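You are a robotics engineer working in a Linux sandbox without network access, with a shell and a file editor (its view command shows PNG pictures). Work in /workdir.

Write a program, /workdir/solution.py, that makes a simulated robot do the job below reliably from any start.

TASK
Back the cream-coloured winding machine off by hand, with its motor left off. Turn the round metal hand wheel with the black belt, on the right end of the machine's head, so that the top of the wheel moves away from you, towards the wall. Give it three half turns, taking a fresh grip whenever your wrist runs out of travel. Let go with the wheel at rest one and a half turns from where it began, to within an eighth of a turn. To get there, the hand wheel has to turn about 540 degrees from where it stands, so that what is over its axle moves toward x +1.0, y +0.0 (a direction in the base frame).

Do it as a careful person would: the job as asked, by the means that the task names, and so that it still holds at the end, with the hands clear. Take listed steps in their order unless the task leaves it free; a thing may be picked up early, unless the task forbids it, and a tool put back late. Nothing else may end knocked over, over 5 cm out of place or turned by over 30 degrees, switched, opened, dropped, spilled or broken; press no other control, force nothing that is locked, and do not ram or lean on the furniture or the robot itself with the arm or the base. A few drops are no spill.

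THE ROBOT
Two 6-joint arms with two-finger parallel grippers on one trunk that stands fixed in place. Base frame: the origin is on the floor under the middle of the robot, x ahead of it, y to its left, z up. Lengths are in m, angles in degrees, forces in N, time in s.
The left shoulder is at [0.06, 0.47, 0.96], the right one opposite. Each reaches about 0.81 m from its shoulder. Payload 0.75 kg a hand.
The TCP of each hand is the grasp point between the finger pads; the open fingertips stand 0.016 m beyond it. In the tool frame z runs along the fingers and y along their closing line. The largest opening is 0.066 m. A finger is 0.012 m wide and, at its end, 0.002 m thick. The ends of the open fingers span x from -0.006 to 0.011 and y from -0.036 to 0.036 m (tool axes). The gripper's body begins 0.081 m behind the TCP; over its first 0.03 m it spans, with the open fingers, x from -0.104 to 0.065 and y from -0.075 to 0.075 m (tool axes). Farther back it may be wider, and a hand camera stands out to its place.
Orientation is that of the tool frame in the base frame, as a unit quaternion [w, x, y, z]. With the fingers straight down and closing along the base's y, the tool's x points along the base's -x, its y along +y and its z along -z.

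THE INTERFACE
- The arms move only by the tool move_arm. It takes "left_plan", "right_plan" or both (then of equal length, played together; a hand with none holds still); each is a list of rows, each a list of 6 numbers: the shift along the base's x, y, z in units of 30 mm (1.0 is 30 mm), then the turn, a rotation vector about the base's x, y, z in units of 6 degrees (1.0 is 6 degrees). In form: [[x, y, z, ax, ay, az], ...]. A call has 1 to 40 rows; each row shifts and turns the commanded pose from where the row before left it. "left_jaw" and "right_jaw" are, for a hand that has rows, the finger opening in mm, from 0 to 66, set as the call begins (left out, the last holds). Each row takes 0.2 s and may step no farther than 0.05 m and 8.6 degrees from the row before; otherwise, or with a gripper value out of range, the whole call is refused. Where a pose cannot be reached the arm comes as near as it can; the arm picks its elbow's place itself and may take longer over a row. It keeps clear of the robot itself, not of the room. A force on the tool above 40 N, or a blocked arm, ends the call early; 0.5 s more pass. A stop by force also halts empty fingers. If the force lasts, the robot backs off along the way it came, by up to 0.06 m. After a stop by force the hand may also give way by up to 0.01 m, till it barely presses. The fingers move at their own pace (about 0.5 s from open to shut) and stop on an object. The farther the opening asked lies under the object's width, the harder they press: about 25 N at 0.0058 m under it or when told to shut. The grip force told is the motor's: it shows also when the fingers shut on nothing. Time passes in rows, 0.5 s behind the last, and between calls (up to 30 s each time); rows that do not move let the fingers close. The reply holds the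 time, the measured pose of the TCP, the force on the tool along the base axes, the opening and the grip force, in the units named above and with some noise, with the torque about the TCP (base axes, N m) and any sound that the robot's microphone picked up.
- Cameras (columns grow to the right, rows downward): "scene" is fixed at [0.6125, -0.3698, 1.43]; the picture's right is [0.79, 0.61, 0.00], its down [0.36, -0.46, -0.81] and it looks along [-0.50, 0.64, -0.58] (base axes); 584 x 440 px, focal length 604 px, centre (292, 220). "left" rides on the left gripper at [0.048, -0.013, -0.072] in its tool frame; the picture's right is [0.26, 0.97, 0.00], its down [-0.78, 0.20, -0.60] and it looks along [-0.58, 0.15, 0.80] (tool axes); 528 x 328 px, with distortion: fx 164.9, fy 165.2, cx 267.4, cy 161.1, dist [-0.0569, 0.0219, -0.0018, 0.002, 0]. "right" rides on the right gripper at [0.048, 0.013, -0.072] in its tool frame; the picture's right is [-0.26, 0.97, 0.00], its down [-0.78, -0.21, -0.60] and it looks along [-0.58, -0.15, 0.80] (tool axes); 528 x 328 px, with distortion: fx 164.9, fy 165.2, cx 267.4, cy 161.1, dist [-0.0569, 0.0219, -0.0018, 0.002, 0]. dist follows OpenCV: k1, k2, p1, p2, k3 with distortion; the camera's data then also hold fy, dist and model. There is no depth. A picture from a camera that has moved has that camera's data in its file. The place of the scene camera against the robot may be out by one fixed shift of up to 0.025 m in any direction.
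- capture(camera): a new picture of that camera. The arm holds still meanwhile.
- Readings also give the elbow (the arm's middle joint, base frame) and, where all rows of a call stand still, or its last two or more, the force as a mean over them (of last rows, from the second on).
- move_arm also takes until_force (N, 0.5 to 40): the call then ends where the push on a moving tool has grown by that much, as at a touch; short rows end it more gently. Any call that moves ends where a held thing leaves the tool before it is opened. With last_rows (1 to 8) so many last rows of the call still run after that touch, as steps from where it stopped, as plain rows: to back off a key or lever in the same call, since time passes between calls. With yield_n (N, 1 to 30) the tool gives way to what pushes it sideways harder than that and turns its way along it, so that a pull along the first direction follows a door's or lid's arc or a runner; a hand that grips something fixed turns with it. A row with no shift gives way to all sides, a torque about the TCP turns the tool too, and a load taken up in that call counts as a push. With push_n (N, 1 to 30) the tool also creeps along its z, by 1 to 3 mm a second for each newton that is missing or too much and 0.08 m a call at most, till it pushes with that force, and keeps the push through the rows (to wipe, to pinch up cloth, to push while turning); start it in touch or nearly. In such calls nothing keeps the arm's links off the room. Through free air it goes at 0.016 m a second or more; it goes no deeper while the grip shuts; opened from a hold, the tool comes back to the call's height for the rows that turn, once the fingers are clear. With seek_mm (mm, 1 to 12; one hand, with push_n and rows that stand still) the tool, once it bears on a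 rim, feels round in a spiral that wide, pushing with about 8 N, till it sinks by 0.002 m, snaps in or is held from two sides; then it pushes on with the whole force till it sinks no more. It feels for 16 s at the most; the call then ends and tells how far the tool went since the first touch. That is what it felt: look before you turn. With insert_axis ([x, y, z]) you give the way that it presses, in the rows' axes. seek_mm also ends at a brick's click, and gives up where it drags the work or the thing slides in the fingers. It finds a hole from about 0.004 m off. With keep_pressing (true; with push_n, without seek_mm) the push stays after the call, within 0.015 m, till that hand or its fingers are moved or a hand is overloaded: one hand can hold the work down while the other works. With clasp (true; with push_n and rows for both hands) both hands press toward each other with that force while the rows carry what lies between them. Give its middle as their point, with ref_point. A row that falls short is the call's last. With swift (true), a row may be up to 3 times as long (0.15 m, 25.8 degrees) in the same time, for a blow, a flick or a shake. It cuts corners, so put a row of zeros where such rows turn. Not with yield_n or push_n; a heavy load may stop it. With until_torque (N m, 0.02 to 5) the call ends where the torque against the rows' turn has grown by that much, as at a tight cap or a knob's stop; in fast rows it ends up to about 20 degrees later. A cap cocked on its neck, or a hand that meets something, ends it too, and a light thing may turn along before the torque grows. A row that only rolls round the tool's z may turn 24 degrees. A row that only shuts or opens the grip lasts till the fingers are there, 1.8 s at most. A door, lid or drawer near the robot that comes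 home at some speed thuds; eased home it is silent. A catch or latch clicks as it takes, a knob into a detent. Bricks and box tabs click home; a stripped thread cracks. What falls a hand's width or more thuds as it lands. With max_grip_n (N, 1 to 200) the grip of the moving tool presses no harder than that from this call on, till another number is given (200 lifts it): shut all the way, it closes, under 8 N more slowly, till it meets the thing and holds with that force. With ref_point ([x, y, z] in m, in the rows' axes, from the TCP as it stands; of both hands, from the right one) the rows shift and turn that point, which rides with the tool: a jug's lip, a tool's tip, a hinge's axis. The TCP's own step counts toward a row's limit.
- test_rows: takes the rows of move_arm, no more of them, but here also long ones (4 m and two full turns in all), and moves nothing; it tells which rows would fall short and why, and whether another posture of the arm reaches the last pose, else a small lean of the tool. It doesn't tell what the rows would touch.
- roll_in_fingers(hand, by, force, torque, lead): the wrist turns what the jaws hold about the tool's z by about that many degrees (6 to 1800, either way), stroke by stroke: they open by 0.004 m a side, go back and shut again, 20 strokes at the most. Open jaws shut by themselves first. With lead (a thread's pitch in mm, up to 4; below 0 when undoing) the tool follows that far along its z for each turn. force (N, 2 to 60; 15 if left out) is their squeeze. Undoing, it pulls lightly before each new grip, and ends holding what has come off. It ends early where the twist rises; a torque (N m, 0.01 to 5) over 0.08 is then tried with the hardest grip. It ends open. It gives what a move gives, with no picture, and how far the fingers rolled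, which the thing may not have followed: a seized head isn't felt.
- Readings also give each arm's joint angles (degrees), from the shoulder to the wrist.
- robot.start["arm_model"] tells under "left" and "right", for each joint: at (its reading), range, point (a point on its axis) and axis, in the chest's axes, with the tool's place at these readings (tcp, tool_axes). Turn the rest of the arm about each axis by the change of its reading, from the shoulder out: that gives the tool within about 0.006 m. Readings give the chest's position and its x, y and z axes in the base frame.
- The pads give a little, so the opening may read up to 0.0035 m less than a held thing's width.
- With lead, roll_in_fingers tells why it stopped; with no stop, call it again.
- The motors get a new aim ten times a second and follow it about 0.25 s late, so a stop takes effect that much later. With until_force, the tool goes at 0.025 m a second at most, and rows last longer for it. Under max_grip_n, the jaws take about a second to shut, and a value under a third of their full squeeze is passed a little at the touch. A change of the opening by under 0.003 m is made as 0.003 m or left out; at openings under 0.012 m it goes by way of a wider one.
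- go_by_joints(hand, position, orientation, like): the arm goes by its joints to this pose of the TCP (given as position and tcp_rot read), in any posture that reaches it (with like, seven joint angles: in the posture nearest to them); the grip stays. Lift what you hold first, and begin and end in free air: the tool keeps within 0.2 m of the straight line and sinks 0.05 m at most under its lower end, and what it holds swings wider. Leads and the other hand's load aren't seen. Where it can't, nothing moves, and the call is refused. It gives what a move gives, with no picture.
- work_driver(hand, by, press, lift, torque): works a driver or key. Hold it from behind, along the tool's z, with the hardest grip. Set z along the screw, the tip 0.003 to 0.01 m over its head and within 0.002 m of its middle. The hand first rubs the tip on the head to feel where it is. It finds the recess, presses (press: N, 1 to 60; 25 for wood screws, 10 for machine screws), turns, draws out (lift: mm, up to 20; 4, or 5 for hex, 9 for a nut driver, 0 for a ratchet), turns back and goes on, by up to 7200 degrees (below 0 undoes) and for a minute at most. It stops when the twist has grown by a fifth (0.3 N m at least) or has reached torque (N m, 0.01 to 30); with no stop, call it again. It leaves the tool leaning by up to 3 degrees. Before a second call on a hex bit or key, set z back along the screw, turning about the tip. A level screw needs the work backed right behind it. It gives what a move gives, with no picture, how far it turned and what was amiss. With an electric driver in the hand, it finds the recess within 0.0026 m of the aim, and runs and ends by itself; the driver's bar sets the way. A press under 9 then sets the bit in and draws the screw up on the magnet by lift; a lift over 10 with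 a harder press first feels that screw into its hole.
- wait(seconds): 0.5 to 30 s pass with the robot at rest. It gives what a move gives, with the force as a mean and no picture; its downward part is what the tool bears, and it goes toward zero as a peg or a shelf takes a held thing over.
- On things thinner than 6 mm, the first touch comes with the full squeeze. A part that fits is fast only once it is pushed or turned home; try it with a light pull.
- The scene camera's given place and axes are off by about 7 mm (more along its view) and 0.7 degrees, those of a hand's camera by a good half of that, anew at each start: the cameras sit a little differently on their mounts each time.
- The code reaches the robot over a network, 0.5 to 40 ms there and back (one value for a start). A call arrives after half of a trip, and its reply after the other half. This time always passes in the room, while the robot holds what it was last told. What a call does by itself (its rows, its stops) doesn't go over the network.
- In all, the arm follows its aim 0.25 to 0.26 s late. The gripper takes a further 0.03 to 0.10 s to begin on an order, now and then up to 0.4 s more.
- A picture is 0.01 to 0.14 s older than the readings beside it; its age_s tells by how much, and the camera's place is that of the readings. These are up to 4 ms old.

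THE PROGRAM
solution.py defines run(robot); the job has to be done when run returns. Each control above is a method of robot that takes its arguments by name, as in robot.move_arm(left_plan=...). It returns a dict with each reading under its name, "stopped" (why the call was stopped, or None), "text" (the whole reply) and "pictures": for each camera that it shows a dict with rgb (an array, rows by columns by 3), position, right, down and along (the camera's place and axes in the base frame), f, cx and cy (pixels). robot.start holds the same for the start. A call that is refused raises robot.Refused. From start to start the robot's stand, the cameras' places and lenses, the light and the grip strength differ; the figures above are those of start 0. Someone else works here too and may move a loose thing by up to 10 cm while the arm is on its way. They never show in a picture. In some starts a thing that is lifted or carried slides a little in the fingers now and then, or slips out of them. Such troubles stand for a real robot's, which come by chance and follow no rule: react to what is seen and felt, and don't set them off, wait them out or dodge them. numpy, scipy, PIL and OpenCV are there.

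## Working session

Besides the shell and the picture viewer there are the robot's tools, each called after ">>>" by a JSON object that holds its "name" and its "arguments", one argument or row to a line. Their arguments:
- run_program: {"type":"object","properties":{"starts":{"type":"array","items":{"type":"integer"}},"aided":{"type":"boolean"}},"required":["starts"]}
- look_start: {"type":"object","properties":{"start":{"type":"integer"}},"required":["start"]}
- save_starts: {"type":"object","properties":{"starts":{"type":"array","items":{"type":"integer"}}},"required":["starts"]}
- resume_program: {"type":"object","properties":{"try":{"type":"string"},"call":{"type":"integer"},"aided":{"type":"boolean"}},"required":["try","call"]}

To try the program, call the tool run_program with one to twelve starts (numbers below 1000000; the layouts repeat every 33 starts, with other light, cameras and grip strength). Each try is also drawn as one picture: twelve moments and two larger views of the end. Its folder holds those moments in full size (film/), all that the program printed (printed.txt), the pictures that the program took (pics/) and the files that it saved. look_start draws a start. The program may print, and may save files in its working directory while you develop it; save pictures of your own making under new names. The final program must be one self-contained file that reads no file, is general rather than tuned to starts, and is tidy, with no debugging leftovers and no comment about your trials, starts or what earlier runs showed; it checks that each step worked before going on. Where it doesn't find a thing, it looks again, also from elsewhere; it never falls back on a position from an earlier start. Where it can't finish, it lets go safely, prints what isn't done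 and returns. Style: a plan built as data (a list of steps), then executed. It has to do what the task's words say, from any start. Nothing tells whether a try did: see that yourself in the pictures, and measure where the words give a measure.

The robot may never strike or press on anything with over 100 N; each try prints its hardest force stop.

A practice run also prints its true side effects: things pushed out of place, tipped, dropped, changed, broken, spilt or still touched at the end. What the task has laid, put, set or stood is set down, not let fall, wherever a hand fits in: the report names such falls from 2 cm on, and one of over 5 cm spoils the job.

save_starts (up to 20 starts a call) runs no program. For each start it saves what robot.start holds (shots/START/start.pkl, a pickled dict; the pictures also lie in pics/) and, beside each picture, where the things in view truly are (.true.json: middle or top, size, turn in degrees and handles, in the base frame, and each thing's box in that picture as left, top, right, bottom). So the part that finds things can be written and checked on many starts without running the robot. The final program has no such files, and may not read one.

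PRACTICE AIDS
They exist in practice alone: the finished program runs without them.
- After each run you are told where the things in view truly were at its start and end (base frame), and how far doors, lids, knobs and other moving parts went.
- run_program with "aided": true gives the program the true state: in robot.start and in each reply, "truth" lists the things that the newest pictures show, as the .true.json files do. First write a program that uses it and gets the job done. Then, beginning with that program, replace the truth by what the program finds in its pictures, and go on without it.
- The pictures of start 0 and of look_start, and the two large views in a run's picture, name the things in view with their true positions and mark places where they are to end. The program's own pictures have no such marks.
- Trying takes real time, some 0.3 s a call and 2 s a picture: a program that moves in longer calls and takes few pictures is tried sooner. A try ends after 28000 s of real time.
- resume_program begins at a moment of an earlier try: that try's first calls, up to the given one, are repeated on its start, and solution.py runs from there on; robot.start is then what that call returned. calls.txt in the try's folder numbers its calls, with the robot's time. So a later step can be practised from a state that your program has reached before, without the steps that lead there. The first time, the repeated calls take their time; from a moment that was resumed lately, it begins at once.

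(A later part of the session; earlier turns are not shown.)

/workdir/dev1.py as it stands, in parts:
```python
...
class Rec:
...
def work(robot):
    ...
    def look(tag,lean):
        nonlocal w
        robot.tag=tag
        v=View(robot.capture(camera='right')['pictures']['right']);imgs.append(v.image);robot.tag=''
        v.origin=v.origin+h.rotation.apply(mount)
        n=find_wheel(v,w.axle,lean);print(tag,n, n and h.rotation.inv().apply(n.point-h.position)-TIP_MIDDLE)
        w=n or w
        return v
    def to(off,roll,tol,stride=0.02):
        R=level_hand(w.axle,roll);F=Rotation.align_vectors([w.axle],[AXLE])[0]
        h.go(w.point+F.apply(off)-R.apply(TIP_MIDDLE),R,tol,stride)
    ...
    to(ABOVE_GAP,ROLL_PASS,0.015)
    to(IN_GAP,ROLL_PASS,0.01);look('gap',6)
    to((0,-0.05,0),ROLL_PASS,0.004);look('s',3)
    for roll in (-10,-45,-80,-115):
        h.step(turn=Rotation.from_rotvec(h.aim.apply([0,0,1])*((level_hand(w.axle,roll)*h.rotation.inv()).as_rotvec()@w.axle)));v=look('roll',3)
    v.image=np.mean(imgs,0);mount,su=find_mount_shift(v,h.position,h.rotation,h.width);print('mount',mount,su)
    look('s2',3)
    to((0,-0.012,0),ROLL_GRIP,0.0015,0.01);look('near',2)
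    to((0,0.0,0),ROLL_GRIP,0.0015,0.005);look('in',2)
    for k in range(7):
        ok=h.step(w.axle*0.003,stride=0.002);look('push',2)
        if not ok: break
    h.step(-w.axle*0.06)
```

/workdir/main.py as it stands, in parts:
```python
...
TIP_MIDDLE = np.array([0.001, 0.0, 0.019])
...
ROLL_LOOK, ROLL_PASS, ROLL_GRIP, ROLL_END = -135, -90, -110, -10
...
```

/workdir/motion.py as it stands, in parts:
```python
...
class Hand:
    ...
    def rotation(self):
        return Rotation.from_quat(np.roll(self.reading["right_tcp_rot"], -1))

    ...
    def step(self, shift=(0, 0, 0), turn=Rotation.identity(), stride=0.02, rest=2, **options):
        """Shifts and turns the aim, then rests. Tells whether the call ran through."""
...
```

```bash
cd /workdir; grep -v move_arm runs/006_start24/printed.txt | cut -c1-220 | head -12; grep -v move_arm runs/006_start26/printed.txt | cut -c1-220| head -12;  grep -E "move_arm|go_by" runs/006_start24/printed.txt | head -26
python3 - <<'E'
s=open('dev1.py').read()
i=s.index("    to((0,0.0,0),ROLL_GRIP")
s=s[:i]+'''    def now():
        t=[t['now'] for t in robot.capture(camera='right')['truth'] if t['name']=='hand wheel'];return t
    def roll(a): h.step(turn=Rotation.from_rotvec(h.aim.apply([0,0,1])*np.radians(a)))
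    for d in (-0.001,0.001,0.003,0.005):
        to((0,d,0),ROLL_GRIP,0.001,0.005);look('in %s'%d,2)
        h.step(rest=4,right_jaw=0);look('shut',2);print('NOW',h.width,now())
        roll(90);look('rolled',2);print('NOW',h.width,now())
        h.step(rest=4,right_jaw=66);roll(-90);print('NOW',h.width,now())
    h.step(rest=4,right_jaw=42)
    for k in range(6):
        to((0,0.006+k*0.002,0),ROLL_GRIP,0.1,0.005);look('push',2)
    h.step(-w.axle*0.06,right_jaw=66)
'''
s=s.replace("print(tag,n, n and h.rotation.inv().apply(n.point-h.position)-TIP_MIDDLE)","print(tag,n and (n.point,n.axle,round(float(n.support),2),(1000*(h.rotation.inv().apply(n.point-h.position)-TIP_MIDDLE)).round(1)))")
open('dev2.py','w').write(s)
E
cat main.py motion.py dev2.py > solution.py
```

```text
scene Wheel(point=array([0.395 , 0.0608, 0.8506]), axle=array([0.0091, 0.9997, 0.0207]), support=np.float64(0.8861111111111111))
   go_by_joints  7.6 None [0.336, -0.2182, 1.1502] [10.8, -10.9, 0.0, 123.0, -86.5, -79.4, -20.9] [13.7, 5.3, 0.4] 0.0659 0.0
lookout None None
gap Wheel(point=array([0.3845, 0.0559, 0.8394]), axle=array([-0.0191,  0.9998,  0.0109]), support=np.float64(0.7777777777777778)) [0.0119 0.0311 0.1035]
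s Wheel(point=array([0.3848, 0.0547, 0.8383]), axle=array([-0.0255,  0.9995,  0.0158]), support=np.float64(0.7833333333333333)) [-0.0002  0.0026  0.0516]
roll Wheel(point=array([0.3875, 0.0549, 0.8359]), axle=array([-0.0322,  0.9995, -0.0044]), support=np.float64(0.8361111111111111)) [ 0.0023 -0.0017  0.0505]
roll Wheel(point=array([0.3867, 0.0548, 0.8378]), axle=array([-0.0298,  0.9996, -0.0031]), support=np.float64(0.8305555555555556)) [ 0.0009 -0.0008  0.0504]
roll Wheel(point=array([0.3852, 0.0545, 0.8384]), axle=array([-0.0306,  0.9995,  0.0089]), support=np.float64(0.7944444444444444)) [-0.0008 -0.0007  0.0498]
roll Wheel(point=array([0.3834, 0.0549, 0.8383]), axle=array([-0.0229,  0.9996,  0.0141]), support=np.float64(0.8083333333333333)) [-0.0025 -0.0014  0.0502]
mount [-0.0002  0.0032 -0.0085] 0.9523809523809523
s2 Wheel(point=array([0.3847, 0.0463, 0.8352]), axle=array([-0.0217,  0.9996,  0.0154]), support=np.float64(0.7666666666666667)) [-0.0027  0.0019  0.0416]
near Wheel(point=array([0.3853, 0.046 , 0.8348]), axle=array([-0.022 ,  0.9997,  0.0106]), support=np.float64(0.7194444444444444)) [-0.      0.0005  0.0109]
scene Wheel(point=array([ 0.4454, -0.0055,  0.8307]), axle=array([-0.0041,  1.    , -0.0058]), support=np.float64(0.8527777777777777))
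   go_by_joints  7.6 None [0.3348, -0.2181, 1.1511] [10.7, -10.9, 0.0, 123.0, -86.5, -79.8, -20.4] [11.1, 5.1, -0.1] 0.066 0.1
lookout Wheel(point=array([ 0.4526, -0.0211,  0.8242]), axle=array([-0.0007,  0.9998, -0.0193]), support=np.float64(0.6944444444444444)) [-0.1039  0.1818  0.1744]
gap Wheel(point=array([ 0.4491, -0.018 ,  0.8254]), axle=array([-0.011 ,  0.9998, -0.0182]), support=np.float64(0.7944444444444444)) [0.019  0.0182 0.1107]
s Wheel(point=array([ 0.4499, -0.0182,  0.8264]), axle=array([-0.009 ,  0.9999, -0.0114]), support=np.float64(0.8)) [ 0.0002 -0.0001  0.0522]
roll Wheel(point=array([ 0.4454, -0.0183,  0.8285]), axle=array([-0.0091,  0.9999, -0.0123]), support=np.float64(0.8583333333333333)) [-0.0052  0.0033  0.0509]
roll Wheel(point=array([ 0.4468, -0.0183,  0.827 ]), axle=array([-0.016 ,  0.9998, -0.0106]), support=np.float64(0.8305555555555556)) [-0.0053  0.0008  0.0508]
roll Wheel(point=array([ 0.4492, -0.0183,  0.8263]), axle=array([-0.0105,  0.9999, -0.0135]), support=np.float64(0.8277777777777777)) [-0.0039 -0.0006  0.0506]
roll Wheel(point=array([ 0.451 , -0.0184,  0.8272]), axle=array([-0.0076,  0.9997, -0.0215]), support=np.float64(0.8222222222222222)) [-0.    -0.003  0.051]
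mount [-0.0019 -0.0037  0.0134] 0.9761904761904762
s2 Wheel(point=array([ 0.4477, -0.0048,  0.8296]), axle=array([-0.0069,  0.9997, -0.0224]), support=np.float64(0.8416666666666667)) [-0.002  -0.0067  0.0645]
near Wheel(point=array([ 0.4485, -0.0053,  0.8308]), axle=array([-0.0138,  0.9997, -0.0196]), support=np.float64(0.7138888888888889)) [ 0.0011 -0.0005  0.0115]
   move_arm  3.2 None [0.3348, -0.2154, 1.156] [42.7, 7.4, 0.0, 61.9, 0.1, 111.9, 42.7] [13.3, 13.6, 10.7] 0.0659 0.0
   go_by_joints  7.6 None [0.336, -0.2182, 1.1502] [10.8, -10.9, 0.0, 123.0, -86.5, -79.4, -20.9] [13.7, 5.3, 0.4] 0.0659 0.0
   move_arm  10.1 None [0.346, -0.1543, 1.0434] [22.0, 7.0, 0.0, 127.6, -73.7, -75.3, -93.2] [-2.1, 0.0, 6.0] 0.0659 0.0
   move_arm  13.0 None [0.3558, -0.0733, 1.0342] [33.9, 14.5, 0.0, 118.3, -64.2, -65.8, -48.7] [-10.6, -7.2, 3.2] 0.0659 0.0
   move_arm  15.8 None [0.3714, -0.0672, 0.8679] [33.1, 43.3, 0.0, 112.8, -58.4, -78.3, -69.2] [-9.6, -4.5, 9.5] 0.0659 0.1
   move_arm  17.8 None [0.385, -0.0159, 0.8401] [37.8, 51.3, 0.0, 100.1, -56.1, -73.9, -67.0] [-9.7, -8.8, 8.1] 0.0659 0.0
   move_arm  21.9 None [0.3863, -0.0147, 0.8379] [37.8, 51.9, 0.0, 99.4, -56.3, -73.9, 13.3] [-5.5, -4.0, 4.9] 0.0659 0.0
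   move_arm  24.4 None [0.386, -0.0146, 0.8377] [37.8, 51.9, 0.0, 99.3, -56.4, -73.9, -20.9] [-2.0, -2.5, 4.9] 0.0659 0.0
   move_arm  26.9 None [0.386, -0.0143, 0.837] [37.8, 52.0, 0.0, 99.3, -56.4, -73.8, -56.5] [-4.4, -3.4, 5.6] 0.0659 0.1
   move_arm  29.4 None [0.3864, -0.0143, 0.8369] [37.8, 52.0, 0.0, 99.3, -56.3, -73.8, -91.1] [-2.0, -2.4, 3.4] 0.0659 0.0
   move_arm  31.7 None [0.3841, 0.0136, 0.8356] [40.9, 54.0, 0.0, 94.7, -54.1, -71.5, -85.6] [-9.8, -9.0, 8.9] 0.0659 0.1
   move_arm  32.8 None [0.3848, 0.0161, 0.8345] [41.1, 54.3, 0.0, 94.0, -54.1, -71.0, -84.8] [-7.4, -7.6, 7.4] 0.0659 0.1
   move_arm  34.7 None [0.3866, 0.0262, 0.8345] [41.9, 54.9, 0.0, 91.9, -53.8, -69.6, -83.9] [-9.8, -10.0, 7.9] 0.0659 0.2
   move_arm  35.8 None [0.384, 0.0274, 0.833] [42.1, 55.1, 0.0, 91.8, -54.1, -69.6, -83.5] [-8.7, -8.5, 8.9] 0.0659 0.1
   move_arm  36.9 None [0.3841, 0.0276, 0.833] [42.1, 55.1, 0.0, 91.8, -54.1, -69.6, -83.5] [-9.2, -8.1, 8.9] 0.0659 0.1
   move_arm  38.0 None [0.3852, 0.0278, 0.8335] [42.1, 55.1, 0.0, 91.8, -53.7, -69.6, -84.2] [0.7, 0.3, 2.2] 0.0659 0.1
   move_arm  39.7 None [0.3846, 0.0298, 0.8335] [42.4, 55.2, 0.0, 91.6, -53.4, -69.2, -84.2] [-8.7, -10.5, 9.5] 0.0659 0.1
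   move_arm  41.3 None [0.3845, 0.0319, 0.8356] [42.6, 55.2, 0.0, 91.2, -53.3, -69.3, -84.2] [-9.0, -9.7, 8.8] 0.0659 0.1
   move_arm  43.0 None [0.3847, 0.0347, 0.8361] [42.8, 55.4, 0.0, 90.5, -53.2, -69.1, -83.9] [-11.5, -13.0, 10.5] 0.0657 0.0
   move_arm  44.7 None [0.3879, 0.0351, 0.8365] [42.7, 55.5, 0.0, 90.1, -53.1, -68.8, -83.6] [-14.1, -20.2, 11.6] 0.0654 0.0
   move_arm  46.3 None [0.3907, 0.0353, 0.837] [42.5, 55.6, 0.0, 89.7, -53.0, -68.6, -83.3] [-14.3, -25.0, 14.0] 0.0652 0.0
   move_arm  48.1 stopped in row 4 (right hand): the force on the tool passed its limit at 40 N (the readings are from after the stop); the commanded pose is now the measured one [0.395, 0.0347, 0.8381] [42.3, 55.8, 0.0, 89.2, -53.0, -68.6, -82.8] [-1.7, -3.1, 3.3] 0.0659 0.0
   move_arm  50.0 None [0.3928, -0.025, 0.8263] [36.3, 53.4, 0.0, 99.1, -57.0, -74.8, -86.3] [8.7, 8.8, -14.0] 0.0659 0.1
```

>>> {"name": "run_program", "arguments": {
  "starts": [3],
  "aided": true
}}

```text
start 3: the program ran to its end; ended at 122 s after 96 calls; force stops 0; side effects: none; picture: runs/007_start3/film.png
truly, at the start (base frame, m): hand wheel middle [0.45, -0.04, 0.835], turned to 0.0 degrees (shut 0.0, open 360.0); tape measure middle [0.58, -0.038, 0.951], turned -82.0 degrees; pliers middle [0.623, -0.233, 0.926], turned -70.0 degrees; short hex bolt middle [0.597, 0.066, 0.929], turned 87.0 degrees; long hex bolt middle [0.6, 0.133, 0.929], turned 93.0 degrees; red parts tray middle [0.6, 0.099, 0.944], turned -87.0 degrees; medium hex bolt middle [0.601, 0.099, 0.929], turned -90.0 degrees; short hammer middle [0.59, 0.242, 0.935], turned -90.0 degrees; tape measure middle [0.675, -0.02, 0.951], turned -80.0 degrees
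truly, at the end (base frame, m): hand wheel middle [0.45, -0.04, 0.835], turned to -83.2 degrees (shut 0.0, open 360.0); tape measure middle [0.58, -0.038, 0.951], turned -82.0 degrees; pliers middle [0.623, -0.233, 0.926], turned -70.0 degrees; short hex bolt middle [0.597, 0.066, 0.929], turned 87.0 degrees; tape measure middle [0.675, -0.02, 0.951], turned -80.0 degrees; red parts tray middle [0.6, 0.099, 0.944], turned -87.0 degrees; medium hex bolt middle [0.601, 0.099, 0.929], turned -90.0 degrees; long hex bolt middle [0.6, 0.133, 0.929], turned 93.0 degrees; short hammer middle [0.59, 0.242, 0.935], turned -90.0 degrees
truly, parts that move: hand wheel turns from 0 (shut) to 360 (open) degrees: 0 at the start, -99 to 0 on the way, -83.2 at the end; bit case snap lid turns from 0 (shut) to 100 (open) degrees: -0 at the start, -0 to -0 on the way, -0 at the end
 -0.0673,  0.8386]), array([0.0493, 0.9987, 0.009 ]), 0.79, array([-0.1, -0. , -4.9]))
   move_arm  97.7 None [0.4664, -0.0813, 0.8391] [25.5, 53.6, 0.0, 93.7, -65.2, -75.4, -80.7] [5.0, 1.3, -5.7] 0.0318 26.0
shut (array([ 0.4672, -0.0675,  0.8388]), array([0.0486, 0.9988, 0.0095]), 0.67, array([-1.1,  0.4, -5.2]))
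NOW 0.0318 [-2.9]
   move_arm  102.2 None [0.4667, -0.0814, 0.8399] [25.5, 53.5, 0.0, 93.7, -65.3, -75.4, 8.8] [-3.2, -0.8, -1.6] 0.0318 26.6
rolled (array([ 0.4665, -0.0675,  0.8397]), array([0.0513, 0.9983, 0.0265]), 0.74, array([-1. ,  1. , -5.2]))
NOW 0.0318 [-92.5]
   move_arm  104.3 None [0.4678, -0.0814, 0.841] [25.5, 53.5, 0.0, 93.6, -65.2, -75.4, 9.4] [-1.7, 0.6, -5.9] 0.0661 0.1
   move_arm  108.4 None [0.4679, -0.0815, 0.8422] [25.5, 53.3, 0.0, 93.6, -65.1, -75.4, -80.4] [-3.5, -1.0, -5.1] 0.0661 0.0
NOW 0.0661 [-92.5]
   move_arm  110.2 None [0.4691, -0.0813, 0.8431] [25.5, 53.3, 0.0, 93.6, -64.7, -75.4, -80.8] [4.8, 2.0, -9.3] 0.042 0.1
   move_arm  111.5 None [0.4678, -0.0816, 0.8451] [25.5, 53.3, 0.0, 93.7, -64.7, -76.1, -81.9] [7.0, 4.2, -4.5] 0.0427 1.3
push (array([ 0.4672, -0.0676,  0.839 ]), array([0.0509, 0.9987, 0.0086]), 0.72, array([-4.6,  5.5, -5.2]))
   move_arm  113.2 None [0.4675, -0.0807, 0.8443] [25.6, 53.3, 0.0, 93.7, -64.5, -75.9, -80.5] [-0.3, -3.3, 0.4] 0.0423 0.8
push (array([ 0.467 , -0.0674,  0.8388]), array([0.0476, 0.9988, 0.0087]), 0.71, array([-4.2,  5. , -5.9]))
   move_arm  115.0 None [0.4662, -0.0777, 0.843] [25.9, 53.5, 0.0, 93.4, -64.8, -75.6, -80.5] [-14.4, -13.5, 11.0] 0.0416 0.0
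push (array([ 0.4672, -0.0675,  0.8387]), array([0.0483, 0.9988, 0.0094]), 0.72, array([-2.1,  4.4, -8.8]))
   move_arm  116.7 None [0.4682, -0.0776, 0.8404] [25.8, 54.0, 0.0, 92.5, -65.5, -75.4, -80.1] [-17.4, -17.9, 12.5] 0.0409 0.1
push (array([ 0.4672, -0.0672,  0.8386]), array([0.0495, 0.9987, 0.0069]), 0.69, array([-3.1,  1.3, -8.7]))
   move_arm  118.5 None [0.4715, -0.0778, 0.8377] [25.8, 54.3, 0.0, 92.4, -64.5, -74.8, -80.5] [-6.2, -19.2, 8.7] 0.0427 2.3
push (array([ 0.4672, -0.0675,  0.8388]), array([0.0471, 0.9989, 0.0077]), 0.71, array([-5.3, -2.7, -8.9]))
   move_arm  120.2 None [0.4717, -0.0776, 0.8374] [25.8, 54.3, 0.0, 92.4, -64.3, -74.7, -80.6] [-13.0, -32.4, 13.4] 0.0434 3.8
push (array([ 0.4672, -0.0669,  0.8387]), array([0.0466, 0.9989, 0.0083]), 0.7, array([-5.5, -3. , -8.6]))
   move_arm  122.3 None [0.4485, -0.1178, 0.8201] [21.7, 53.7, 0.0, 99.4, -69.4, -79.2, -83.3] [12.7, 6.3, -14.2] 0.0661 0.1
```

```bash
cd /workdir; cut -c1-150 runs/007_start3/printed.txt | sed -n 18,150p;  python3 - <<'E'
import pickle,cv2,numpy as np
ims=[]
for d in ('006_start24','006_start26','007_start3'):
    L=pickle.load(open(f'runs/{d}/log.pkl','rb'))
    ims.append([r['pictures']['right']['rgb'][:,:,::-1] for t,k,r in L if t=='lookout'][0])
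cv2.imwrite('pics/a.png',np.hstack(ims))
E
```

```text
roll (array([ 0.469 , -0.0655,  0.8445]), array([0.0558, 0.9984, 0.0068]), 0.83, array([-3.9, -2.8, 49.3]))
mount [-0.0016  0.0051 -0.0014] 0.9880952380952381
s2 (array([ 0.4697, -0.0668,  0.8391]), array([0.0559, 0.9984, 0.0074]), 0.82, array([-5.5,  2.3, 47.9]))
   move_arm  30.4 None [0.467, -0.0997, 0.8401] [23.4, 52.6, 0.0, 96.0, -66.7, -76.7, -82.1] [-12.7, -6.3, 7.9] 0.0661 0.1
   move_arm  31.6 None [0.4678, -0.0979, 0.8392] [23.6, 52.9, 0.0, 95.6, -66.4, -76.6, -81.2] [-13.5, -6.8, 9.0] 0.0661 0.0
near (array([ 0.4679, -0.0674,  0.8389]), array([0.0475, 0.9988, 0.0089]), 0.81, array([-2.7, -0.1, 11.4]))
   move_arm  33.5 None [0.465, -0.0876, 0.8363] [24.9, 53.7, 0.0, 94.7, -65.4, -76.2, -81.2] [-13.0, -7.7, 9.1] 0.0661 0.1
   move_arm  34.6 None [0.4659, -0.0863, 0.8377] [24.9, 53.8, 0.0, 93.9, -66.0, -76.2, -81.0] [-13.1, -4.6, 9.2] 0.0661 0.1
   move_arm  35.7 None [0.466, -0.0869, 0.8368] [24.8, 53.8, 0.0, 93.8, -66.4, -76.1, -80.7] [-9.6, -3.6, 4.8] 0.0661 0.0
   move_arm  36.9 None [0.4671, -0.0869, 0.8377] [24.8, 53.8, 0.0, 93.8, -66.0, -76.1, -80.7] [8.0, 3.4, -1.1] 0.0661 0.1
   move_arm  38.0 None [0.4667, -0.0877, 0.8368] [24.8, 53.8, 0.0, 94.1, -65.8, -76.1, -80.8] [8.6, 2.9, -3.4] 0.0661 0.0
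   move_arm  39.1 None [0.4655, -0.088, 0.8356] [24.8, 53.8, 0.0, 94.4, -65.8, -76.1, -80.8] [9.8, 3.2, -6.1] 0.0661 0.1
   move_arm  40.2 None [0.4654, -0.088, 0.8356] [24.8, 53.8, 0.0, 94.4, -65.7, -76.1, -81.2] [5.2, 1.6, -3.5] 0.0661 0.0
in -0.001 (array([ 0.4674, -0.0674,  0.8389]), array([0.0502, 0.9987, 0.0097]), 0.77, array([ 1. , -2.7,  1.7]))
   move_arm  42.5 None [0.4652, -0.0879, 0.8357] [24.8, 53.7, 0.0, 94.4, -65.7, -76.1, -81.6] [3.5, 1.8, -4.6] 0.0 20.5
shut None
NOW 0.0 [0.0]
   move_arm  47.0 None [0.4643, -0.0883, 0.8353] [24.8, 53.7, 0.0, 94.6, -65.8, -76.1, 8.5] [7.2, 3.6, -6.9] 0.0 20.4
rolled None
NOW 0.0 [0.0]
   move_arm  49.1 None [0.4642, -0.0884, 0.8354] [24.8, 53.7, 0.0, 94.7, -65.8, -76.2, 8.5] [5.1, 3.7, -4.1] 0.0658 0.1
   move_arm  53.2 None [0.4641, -0.0884, 0.8358] [24.8, 53.6, 0.0, 94.7, -65.8, -76.2, -81.0] [4.4, 1.3, -6.1] 0.0658 0.0
NOW 0.0658 [0.0]
   move_arm  54.4 None [0.4642, -0.0881, 0.8362] [24.8, 53.6, 0.0, 94.7, -65.8, -76.2, -81.3] [-6.3, -3.5, -0.3] 0.0658 0.0
   move_arm  55.5 None [0.466, -0.0851, 0.8387] [25.2, 53.6, 0.0, 94.3, -65.0, -76.0, -81.3] [-9.1, -5.6, -0.5] 0.0658 0.1
in 0.001 (array([ 0.4676, -0.0674,  0.8387]), array([0.0501, 0.9987, 0.0084]), 0.77, array([-0.4,  0.5, -1.2]))
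   move_arm  57.9 None [0.4665, -0.0839, 0.8393] [25.3, 53.6, 0.0, 94.1, -65.0, -75.9, -81.3] [-6.3, -4.4, -1.9] 0.0 20.6
shut None
NOW 0.0 [0.0]
   move_arm  62.2 None [0.4675, -0.083, 0.8417] [25.3, 53.5, 0.0, 93.8, -64.9, -76.0, 8.3] [4.5, 1.1, -1.8] 0.0 20.1
rolled None
NOW 0.0 [-2.9]
   move_arm  64.4 None [0.4656, -0.0828, 0.8407] [25.4, 53.5, 0.0, 94.0, -65.1, -75.9, 8.6] [-1.5, -1.1, -2.0] 0.0661 0.0
   move_arm  68.5 None [0.4668, -0.082, 0.8418] [25.5, 53.4, 0.0, 93.9, -64.8, -75.9, -81.1] [-0.2, -0.9, -2.1] 0.0661 0.0
NOW 0.0661 [-2.9]
   move_arm  69.7 None [0.4666, -0.082, 0.8418] [25.5, 53.4, 0.0, 93.9, -64.9, -75.9, -81.1] [-3.6, -0.7, -0.3] 0.0661 0.2
   move_arm  70.8 None [0.465, -0.0831, 0.8402] [25.3, 53.5, 0.0, 93.9, -65.8, -75.9, -80.7] [-3.8, -1.0, 1.3] 0.0661 0.2
   move_arm  71.9 None [0.4658, -0.0829, 0.8407] [25.3, 53.5, 0.0, 93.8, -65.5, -75.9, -80.7] [-7.6, -4.1, 6.4] 0.0661 0.0
   move_arm  73.0 None [0.4673, -0.0831, 0.8401] [25.3, 53.5, 0.0, 93.8, -65.2, -75.6, -80.8] [0.4, 0.6, 3.1] 0.0661 0.1
   move_arm  74.2 None [0.4673, -0.0834, 0.8396] [25.3, 53.5, 0.0, 94.0, -65.0, -75.6, -81.3] [5.6, 2.1, 1.6] 0.0661 0.1
   move_arm  75.3 None [0.4653, -0.0835, 0.8377] [25.3, 53.7, 0.0, 94.0, -65.4, -75.8, -80.7] [-3.9, -1.5, 6.1] 0.0661 0.1
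in 0.003 (array([ 0.4673, -0.0675,  0.8389]), array([0.0499, 0.9987, 0.0074]), 0.73, array([ 0.5, -0.6, -2.9]))
   move_arm  77.6 None [0.4649, -0.0835, 0.8372] [25.3, 53.7, 0.0, 94.0, -65.5, -75.8, -80.7] [-3.8, -2.4, 5.3] 0.0 19.9
shut None
NOW 0.0 [-2.9]
   move_arm  82.0 None [0.4637, -0.0839, 0.8348] [25.3, 54.0, 0.0, 93.9, -65.9, -75.9, 9.3] [-8.3, -1.7, 6.1] 0.0 20.9
rolled None
NOW 0.0 [-2.9]
   move_arm  84.3 None [0.4636, -0.0838, 0.8346] [25.3, 54.0, 0.0, 93.8, -66.1, -75.9, 10.0] [-7.4, -3.1, 5.4] 0.0658 0.0
   move_arm  88.4 None [0.4644, -0.0843, 0.8345] [25.2, 54.1, 0.0, 93.7, -66.0, -75.8, -80.1] [-5.8, -2.2, 4.0] 0.0658 0.1
NOW 0.0658 [-2.9]
   move_arm  89.7 None [0.4666, -0.0827, 0.8348] [25.4, 54.1, 0.0, 93.8, -65.0, -75.4, -81.2] [7.0, 2.6, -3.0] 0.0658 0.0
   move_arm  90.9 None [0.4647, -0.0816, 0.8349] [25.6, 54.1, 0.0, 93.8, -65.2, -75.5, -80.7] [5.4, 1.8, -5.9] 0.0658 0.1
   move_arm  92.0 None [0.4646, -0.0816, 0.8349] [25.6, 54.0, 0.0, 93.8, -65.2, -75.5, -80.7] [10.3, 4.3, -9.0] 0.0658 0.0
   move_arm  93.1 None [0.4631, -0.0812, 0.8343] [25.6, 54.0, 0.0, 93.8, -65.7, -75.5, -80.7] [-4.6, -1.3, -2.9] 0.0658 0.0
   move_arm  94.2 None [0.4643, -0.0815, 0.8349] [25.6, 54.0, 0.0, 93.7, -65.5, -75.5, -80.7] [-2.4, -1.6, -6.9] 0.0658 0.0
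   move_arm  95.4 None [0.466, -0.0814, 0.8382] [25.5, 53.7, 0.0, 93.7, -65.3, -75.5, -80.6] [1.6, 0.2, -9.9] 0.0658 0.1
in 0.005 (array([ 0.4675, -0.0673,  0.8386]), array([0.0493, 0.9987, 0.009 ]), 0.79, array([-0.1, -0. , -4.9]))
   move_arm  97.7 None [0.4664, -0.0813, 0.8391] [25.5, 53.6, 0.0, 93.7, -65.2, -75.4, -80.7] [5.0, 1.3, -5.7] 0.0318 26.0
shut (array([ 0.4672, -0.0675,  0.8388]), array([0.0486, 0.9988, 0.0095]), 0.67, array([-1.1,  0.4, -5.2]))
NOW 0.0318 [-2.9]
   move_arm  102.2 None [0.4667, -0.0814, 0.8399] [25.5, 53.5, 0.0, 93.7, -65.3, -75.4, 8.8] [-3.2, -0.8, -1.6] 0.0318 26.6
rolled (array([ 0.4665, -0.0675,  0.8397]), array([0.0513, 0.9983, 0.0265]), 0.74, array([-1. ,  1. , -5.2]))
NOW 0.0318 [-92.5]
   move_arm  104.3 None [0.4678, -0.0814, 0.841] [25.5, 53.5, 0.0, 93.6, -65.2, -75.4, 9.4] [-1.7, 0.6, -5.9] 0.0661 0.1
   move_arm  108.4 None [0.4679, -0.0815, 0.8422] [25.5, 53.3, 0.0, 93.6, -65.1, -75.4, -80.4] [-3.5, -1.0, -5.1] 0.0661 0.0
NOW 0.0661 [-92.5]
   move_arm  110.2 None [0.4691, -0.0813, 0.8431] [25.5, 53.3, 0.0, 93.6, -64.7, -75.4, -80.8] [4.8, 2.0, -9.3] 0.042 0.1
   move_arm  111.5 None [0.4678, -0.0816, 0.8451] [25.5, 53.3, 0.0, 93.7, -64.7, -76.1, -81.9] [7.0, 4.2, -4.5] 0.0427 1.3
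push (array([ 0.4672, -0.0676,  0.839 ]), array([0.0509, 0.9987, 0.0086]), 0.72, array([-4.6,  5.5, -5.2]))
   move_arm  113.2 None [0.4675, -0.0807, 0.8443] [25.6, 53.3, 0.0, 93.7, -64.5, -75.9, -80.5] [-0.3, -3.3, 0.4] 0.0423 0.8
push (array([ 0.467 , -0.0674,  0.8388]), array([0.0476, 0.9988, 0.0087]), 0.71, array([-4.2,  5. , -5.9]))
   move_arm  115.0 None [0.4662, -0.0777, 0.843] [25.9, 53.5, 0.0, 93.4, -64.8, -75.6, -80.5] [-14.4, -13.5, 11.0] 0.0416 0.0
push (array([ 0.4672, -0.0675,  0.8387]), array([0.0483, 0.9988, 0.0094]), 0.72, array([-2.1,  4.4, -8.8]))
   move_arm  116.7 None [0.4682, -0.0776, 0.8404] [25.8, 54.0, 0.0, 92.5, -65.5, -75.4, -80.1] [-17.4, -17.9, 12.5] 0.0409 0.1
push (array([ 0.4672, -0.0672,  0.8386]), array([0.0495, 0.9987, 0.0069]), 0.69, array([-3.1,  1.3, -8.7]))
   move_arm  118.5 None [0.4715, -0.0778, 0.8377] [25.8, 54.3, 0.0, 92.4, -64.5, -74.8, -80.5] [-6.2, -19.2, 8.7] 0.0427 2.3
push (array([ 0.4672, -0.0675,  0.8388]), array([0.0471, 0.9989, 0.0077]), 0.71, array([-5.3, -2.7, -8.9]))
   move_arm  120.2 None [0.4717, -0.0776, 0.8374] [25.8, 54.3, 0.0, 92.4, -64.3, -74.7, -80.6] [-13.0, -32.4, 13.4] 0.0434 3.8
push (array([ 0.4672, -0.0669,  0.8387]), array([0.0466, 0.9989, 0.0083]), 0.7, array([-5.5, -3. , -8.6]))
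   move_arm  122.3 None [0.4485, -0.1178, 0.8201] [21.7, 53.7, 0.0, 99.4, -69.4, -79.2, -83.3] [12.7, 6.3, -14.2] 0.0661 0.1
```

View /workdir/pics/a.png

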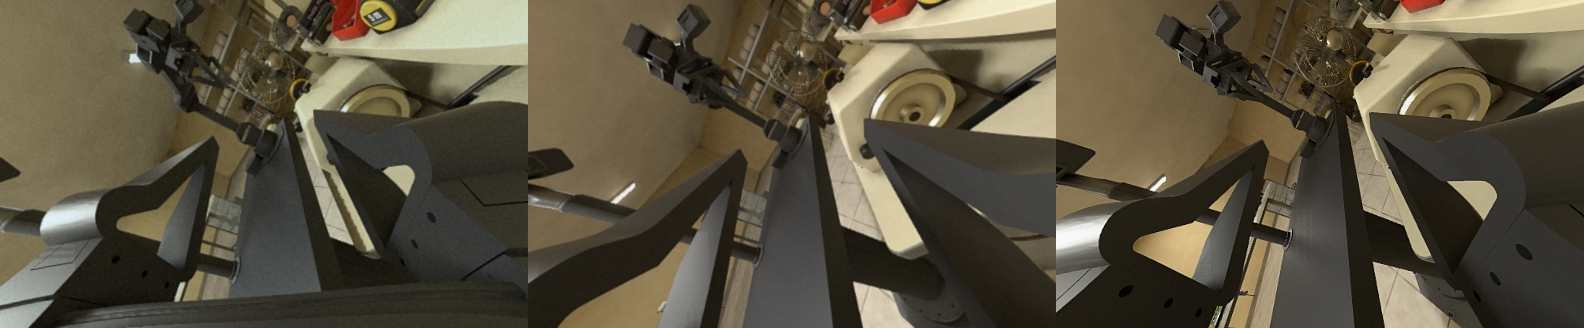

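```bash
cd /workdir && ls && cat main.py && cat motion.py
```

```text
big.py
calib.py
dev1.py
dev2.py
fing.py
fing2.py
fing3.py
fits.pkl
geo.py
kin.py
main.py
motion.py
pics
runs
shots
solution.py
start0
survey.py
t1.py
t2.py
t3.py
t4.py
tri.py
vision.py
zoom.py
"""Backs the winding machine off by one and a half turns of its hand wheel.

The right hand comes in level along the axle, pinches the wheel's hub and rolls its wrist. Shelf and table leave the
wrist room for a quarter turn with a wide berth, so each half turn takes two grips. The wheel is plain all round, so its
turn is counted from the wrist's roll while the hub is held. All lengths are in m and all angles in degrees.
"""
from collections import namedtuple

import cv2
import numpy as np
from scipy.ndimage import map_coordinates
from scipy.optimize import least_squares
from scipy.spatial.transform import Rotation

# The wheel. A positive turn about AXLE, which points into the machine, takes the wheel's top toward +x.
AXLE = np.array([0.0, 1.0, 0.0])
# Its round edges as (radius, depth behind the shaft's end): shaft, hub, dish floor, inside and outside of the rim.
RINGS = np.array([[0.009, 0.0], [0.016, 0.0014], [0.048, 0.0153], [0.052, 0.0075], [0.0642, 0.0063]])
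HUB_WIDTH = 2 * RINGS[1, 0]
MIN_SUPPORT = 0.55

# The hand, in tool axes. FINGER is the outline of a fingertip, with y counted from its pad.
FINGER = np.array([[0.0113, 0.0099, -0.001], [0.0074, 0.0008, 0.019], [-0.0033, 0.001, 0.0194], [-0.0091, 0.0022, -0.0006]])
TIP_MIDDLE = np.array([0.001, 0.0, 0.019])
OPEN, SHUT = 66, 0

# Rolls of the hand: where its bulky side points, from straight up (0) by way of the robot (-90) to straight down.
ROLL_LOOK, ROLL_PASS, ROLL_GRIP, ROLL_END = -135, -90, -110, -10

# Places of the fingertips, from the shaft's end.
LOOKOUTS = [(-0.04, -0.19, 0.19), (-0.08, -0.13, 0.22), (0.0, -0.25, 0.22)]
ABOVE_GAP = (-0.035, -0.11, 0.19)
IN_GAP = (-0.02, -0.11, 0.02)
STAND_OFF, GRIP_DEPTH = -0.035, 0.008

# Places of the TCP: free air for turning the wrist over, and a sweep along the bench for a wheel not seen so far.
FREE_AIR = np.array([0.33, -0.22, 1.16])
LEVEL_JOINTS = [20, 0, 0, 100, -80, -70, -60]
SWEEP = [(0.38, y, 1.08) for y in (-0.2, -0.1, -0.3)]

Wheel = namedtuple("Wheel", "point axle support")


class Trouble(Exception):
    """A step could not be done."""


def unit(v):
    return v / np.linalg.norm(v, axis=-1, keepdims=True)


# ---------------------------------------------------------------- seeing

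class View:
    """A smoothed picture with its camera."""

    def __init__(self, picture):
        u, _, vt = np.linalg.svd([picture["right"], picture["down"], picture["along"]])
        self.axes = u @ vt
        self.origin = np.array(picture["position"], float)
        self.focal = np.array([picture["f"], picture.get("fy", picture["f"])], float)
        self.centre = np.array([picture["cx"], picture["cy"]], float)
        self.dist = np.array(picture.get("dist", np.zeros(5)), float)
        self.image = cv2.GaussianBlur(picture["rgb"].astype(np.float32) + 20, (0, 0), 0.8)

    def project(self, points):
        p = (points - self.origin) @ self.axes.T
        x, y = p[..., 0] / p[..., 2], p[..., 1] / p[..., 2]
        k1, k2, p1, p2, k3 = self.dist
        r = x * x + y * y
        gain = 1 + r * (k1 + r * (k2 + r * k3))
        bent = [x * gain + 2 * p1 * x * y + p2 * (r + 2 * x * x), y * gain + p1 * (r + 2 * y * y) + 2 * p2 * x * y]
        return np.stack(bent, -1) * self.focal + self.centre

    def ray(self, pixel):
        flat = ((pixel - self.centre) / self.focal).reshape(1, 1, 2)
        return unit(np.append(cv2.undistortPoints(flat, np.eye(3), self.dist), 1) @ self.axes)

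    def shows(self, pixels):
        return ((pixels > 2) & (pixels < np.array(self.image.shape[1::-1]) - 3)).all(-1)


def sample(image, pixels):
    """All channels of an image at these pixels, interpolated."""
    where = [pixels[..., 1], pixels[..., 0]]
    return np.stack([map_coordinates(plane, where, order=1, mode="nearest") for plane in np.moveaxis(image, 2, 0)], -1)


def normals_of(lines):
    """Unit normals along lines of pixels, shaped (..., point, 2)."""
    return unit(np.gradient(lines, axis=-2))[..., ::-1] * [1, -1]


def fit_lines(view, lines_for, guess, leeway):
    """Pulls a model's lines onto the nearest edges. Gives its parameters and the share of the lines that found one."""
    values = guess
    for reach in (3.0, 2.0, 1.5, 1.5):
        pixels = lines_for(values)
        normals = normals_of(pixels)
        steps = np.arange(-reach - 0.75, reach + 0.8, 0.25)
        across = sample(view.image, pixels[..., None, :] + normals[..., None, :] * steps[:, None])
        slope = np.linalg.norm(across[..., 4:, :] - across[..., :-4, :], axis=-1) / across.mean((-1, -2))[..., None]
        peaks = slope[..., 1:-1] * (slope[..., 1:-1] > np.maximum(slope[..., 2:], slope[..., :-2]))
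        found = (peaks.max(-1) > 0.025) & view.shows(pixels)
        edges = pixels + normals * steps[3:-3][peaks.argmax(-1)][..., None]

        def misfit(v):
            return np.append(((lines_for(v) - edges) * normals).sum(-1)[found], (v - guess) / leeway)

        values = least_squares(misfit, values, loss="cauchy", f_scale=0.5, x_scale=leeway, max_nfev=12).x
    return values, np.sum(np.abs(misfit(values)[:-len(guess)]) < 0.7) / found.size


def ring_points(point, axle, count):
    """Points on the wheel's rings, shaped (..., ring, count, 3); point and axle may hold many guesses."""
    side = unit(np.cross(axle, [0.0, 0.0, 1.0]))
    frame = np.stack([side, np.cross(side, axle), axle], -2)
    angle = np.linspace(0, 2 * np.pi, count, endpoint=False)
    radius, depth = RINGS[:, :1], RINGS[:, 1:]
    local = np.stack(np.broadcast_arrays(radius * np.cos(angle), radius * np.sin(angle), depth), -1)
    return point[..., None, None, :] + local @ frame[..., None, :, :]


def edge_directions(view):
    """Cosine and sine of twice the normal's angle on the picture's edges, fading to zero beside them."""
    gx, gy = (cv2.Sobel(np.log(view.image), cv2.CV_32F, *order) / 8 for order in ((1, 0), (0, 1)))
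    size = np.sqrt((gx * gx + gy * gy).sum(2)) + 1e-6
    crest = np.clip((size - cv2.GaussianBlur(size, (0, 0), 2.5)) / 0.012, 0, 1) / size ** 2
    return cv2.GaussianBlur(np.dstack([(gx * gx - gy * gy).sum(2) * crest, 2 * (gx * gy).sum(2) * crest]), (0, 0), 0.8)


def dark_spots(view):
    """Middle and area of every dark oval patch; any of them may be the shaft's end."""
    grey = np.log(view.image).mean(2)
    spots = {}
    for level in np.arange(grey.min() + 0.1, grey.max(), 0.06):
        outlines, nesting = cv2.findContours((grey < level).astype(np.uint8), cv2.RETR_CCOMP, cv2.CHAIN_APPROX_NONE)
        for outline, links in zip(outlines, nesting[0]):
            m = cv2.moments(outline)
            if links[3] >= 0 or not 15 < m["m00"] < 1500:
                continue
            spread = np.sqrt(np.linalg.eigvalsh([[m["mu20"], m["mu11"]], [m["mu11"], m["mu02"]]]) / m["m00"])
            if m["m00"] > 0.97 * 4 * np.pi * spread.prod() and spread[1] < 3.5 * spread[0]:
                middle = (m["m10"] / m["m00"], m["m01"] / m["m00"])
                key = next((k for k in spots if np.abs(np.subtract(k, middle)).sum() < 2), middle)
                spots.setdefault(key, []).append([*middle, m["m00"] + len(outline) / 2])
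    return [np.median(nested, axis=0) for nested in spots.values() if len(nested) > 1]


def find_wheel(view, axle, lean):
    """The wheel in a picture (the shaft's end, and the axle within about `lean` of the one given), or None."""
    directions = edge_directions(view)

    def score(points, axles):
        pixels = view.project(ring_points(points, axles, 40))
        nx, ny = np.moveaxis(normals_of(pixels), -1, 0)
        cos, sin = np.moveaxis(sample(directions, pixels), -1, 0)
        return ((cos * (nx * nx - ny * ny) + sin * 2 * nx * ny) * view.shows(pixels)).mean((-1, -2))

    def leaning(by):
        return unit(axle + by @ np.array([[1.0, 0.0, 0.0], [0.0, 0.0, 1.0]]))

    sightlines = []
    for *middle, area in dark_spots(view):
        ray = view.ray(np.array(middle))
        shaft = view.project(ring_points(view.origin + 0.3 * ray, axle, 24)[0])
        distance = 0.3 * np.sqrt(cv2.contourArea(shaft.astype(np.float32)) / area)
        if ray @ axle > 0.2 and distance > 0.06:
            sightlines.append(view.origin + distance * np.geomspace(0.78, 1.28, 48)[:, None] * ray)
    span = np.radians(np.linspace(-lean, lean, 7))
    leans = np.array([(a, b) for a in span for b in span])
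    wheels = []
    for points in sorted(sightlines, key=lambda p: -score(p, axle).max())[:3]:
        scores = score(points[:, None], leaning(leans)[None])
        i, j = np.unravel_index(scores.argmax(), scores.shape)
        values, support = fit_lines(view, lambda v: view.project(ring_points(v[:3], leaning(v[3:]), 72)),
                                    np.append(points[i], leans[j]), np.array([0.05, 0.05, 0.05, 0.1, 0.1]))
        if support > MIN_SUPPORT:
            wheels.append(Wheel(values[:3], leaning(values[3:]), support))
    return max(wheels, key=lambda w: w.support, default=None)


def find_mount_shift(view, position, rotation, width):
    """How far the hand's camera truly sits from its given place (tool axes), by where it sees the fingertips."""
    share = np.linspace(0.12, 0.88, 14)[:, None]
    outline = FINGER + [0, width / 2, 0]
    sides = np.array([a + share * (b - a) for a, b in zip(outline, outline[1:])])
    both = np.concatenate([sides, sides[:, ::-1] * [1, -1, 1]])

    def lines_for(shift):
        return view.project(position + (both - shift[..., None, None, :]) @ rotation.as_matrix().T)

    span = np.arange(-0.0135, 0.0136, 0.0015)
    shifts = np.stack(np.meshgrid(span, span, span), -1).reshape(-1, 3)
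    pixels = lines_for(shifts)
    inward = 1.5 * normals_of(pixels)
    red = np.log(view.image[..., :1])
    contrast = np.clip(sample(red, pixels - inward) - sample(red, pixels + inward), -0.4, 0.4).mean((1, 2, 3))
    shift, support = fit_lines(view, lines_for, shifts[contrast.argmax()], np.full(3, 0.02))
    return shift, support


# ---------------------------------------------------------------- moving

def level_hand(axle, roll):
    """The tool's orientation with its fingers along the axle, at this roll."""
    up = unit(np.cross(np.cross(axle, [0.0, 0.0, 1.0]), axle))
    upright = Rotation.from_matrix(np.column_stack([-up, np.cross(axle, -up), axle]))
    return Rotation.from_rotvec(roll * axle, degrees=True) * upright


class Hand:
    """The right hand. Its joints are soft, so what it is told (aim) and where it is (reading) differ."""

    def __init__(self, robot):
        self.robot = robot
        self.reading = robot.start
        self.aim = self.rotation

    @property
    def position(self):
        return np.array(self.reading["right_position"])

    @property
    def rotation(self):
        return Rotation.from_quat(np.roll(self.reading["right_tcp_rot"], -1))

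    @property
    def width(self):
        return self.reading["right_width"]

    def step(self, shift=(0, 0, 0), turn=Rotation.identity(), stride=0.02, rest=2, **options):
        """Shifts and turns the aim, then rests. Tells whether the call ran through."""
        swing = turn.as_rotvec(degrees=True)
        count = int(min(40 - rest, 1 + max(np.linalg.norm(shift) // stride, np.linalg.norm(swing) // 6)))
        row = np.append(np.divide(shift, 0.03), swing / 6) / count
        self.reading = self.robot.move_arm(right_plan=[row.tolist()] * count + [[0.0] * 6] * rest, **options)
        self.aim = self.rotation if self.reading["stopped"] else turn * self.aim
        return not self.reading["stopped"]

    def go(self, position, rotation, tolerance=0.01, stride=0.02):
        """Moves until the reading is at this pose, adding what sag and friction take away."""
        for _ in range(7):
            if not self.step(position - self.position, rotation * self.rotation.inv(), stride):
                raise Trouble(f"the hand was stopped ({self.reading['stopped']})")
            if np.linalg.norm(position - self.position) < tolerance:
                return
```

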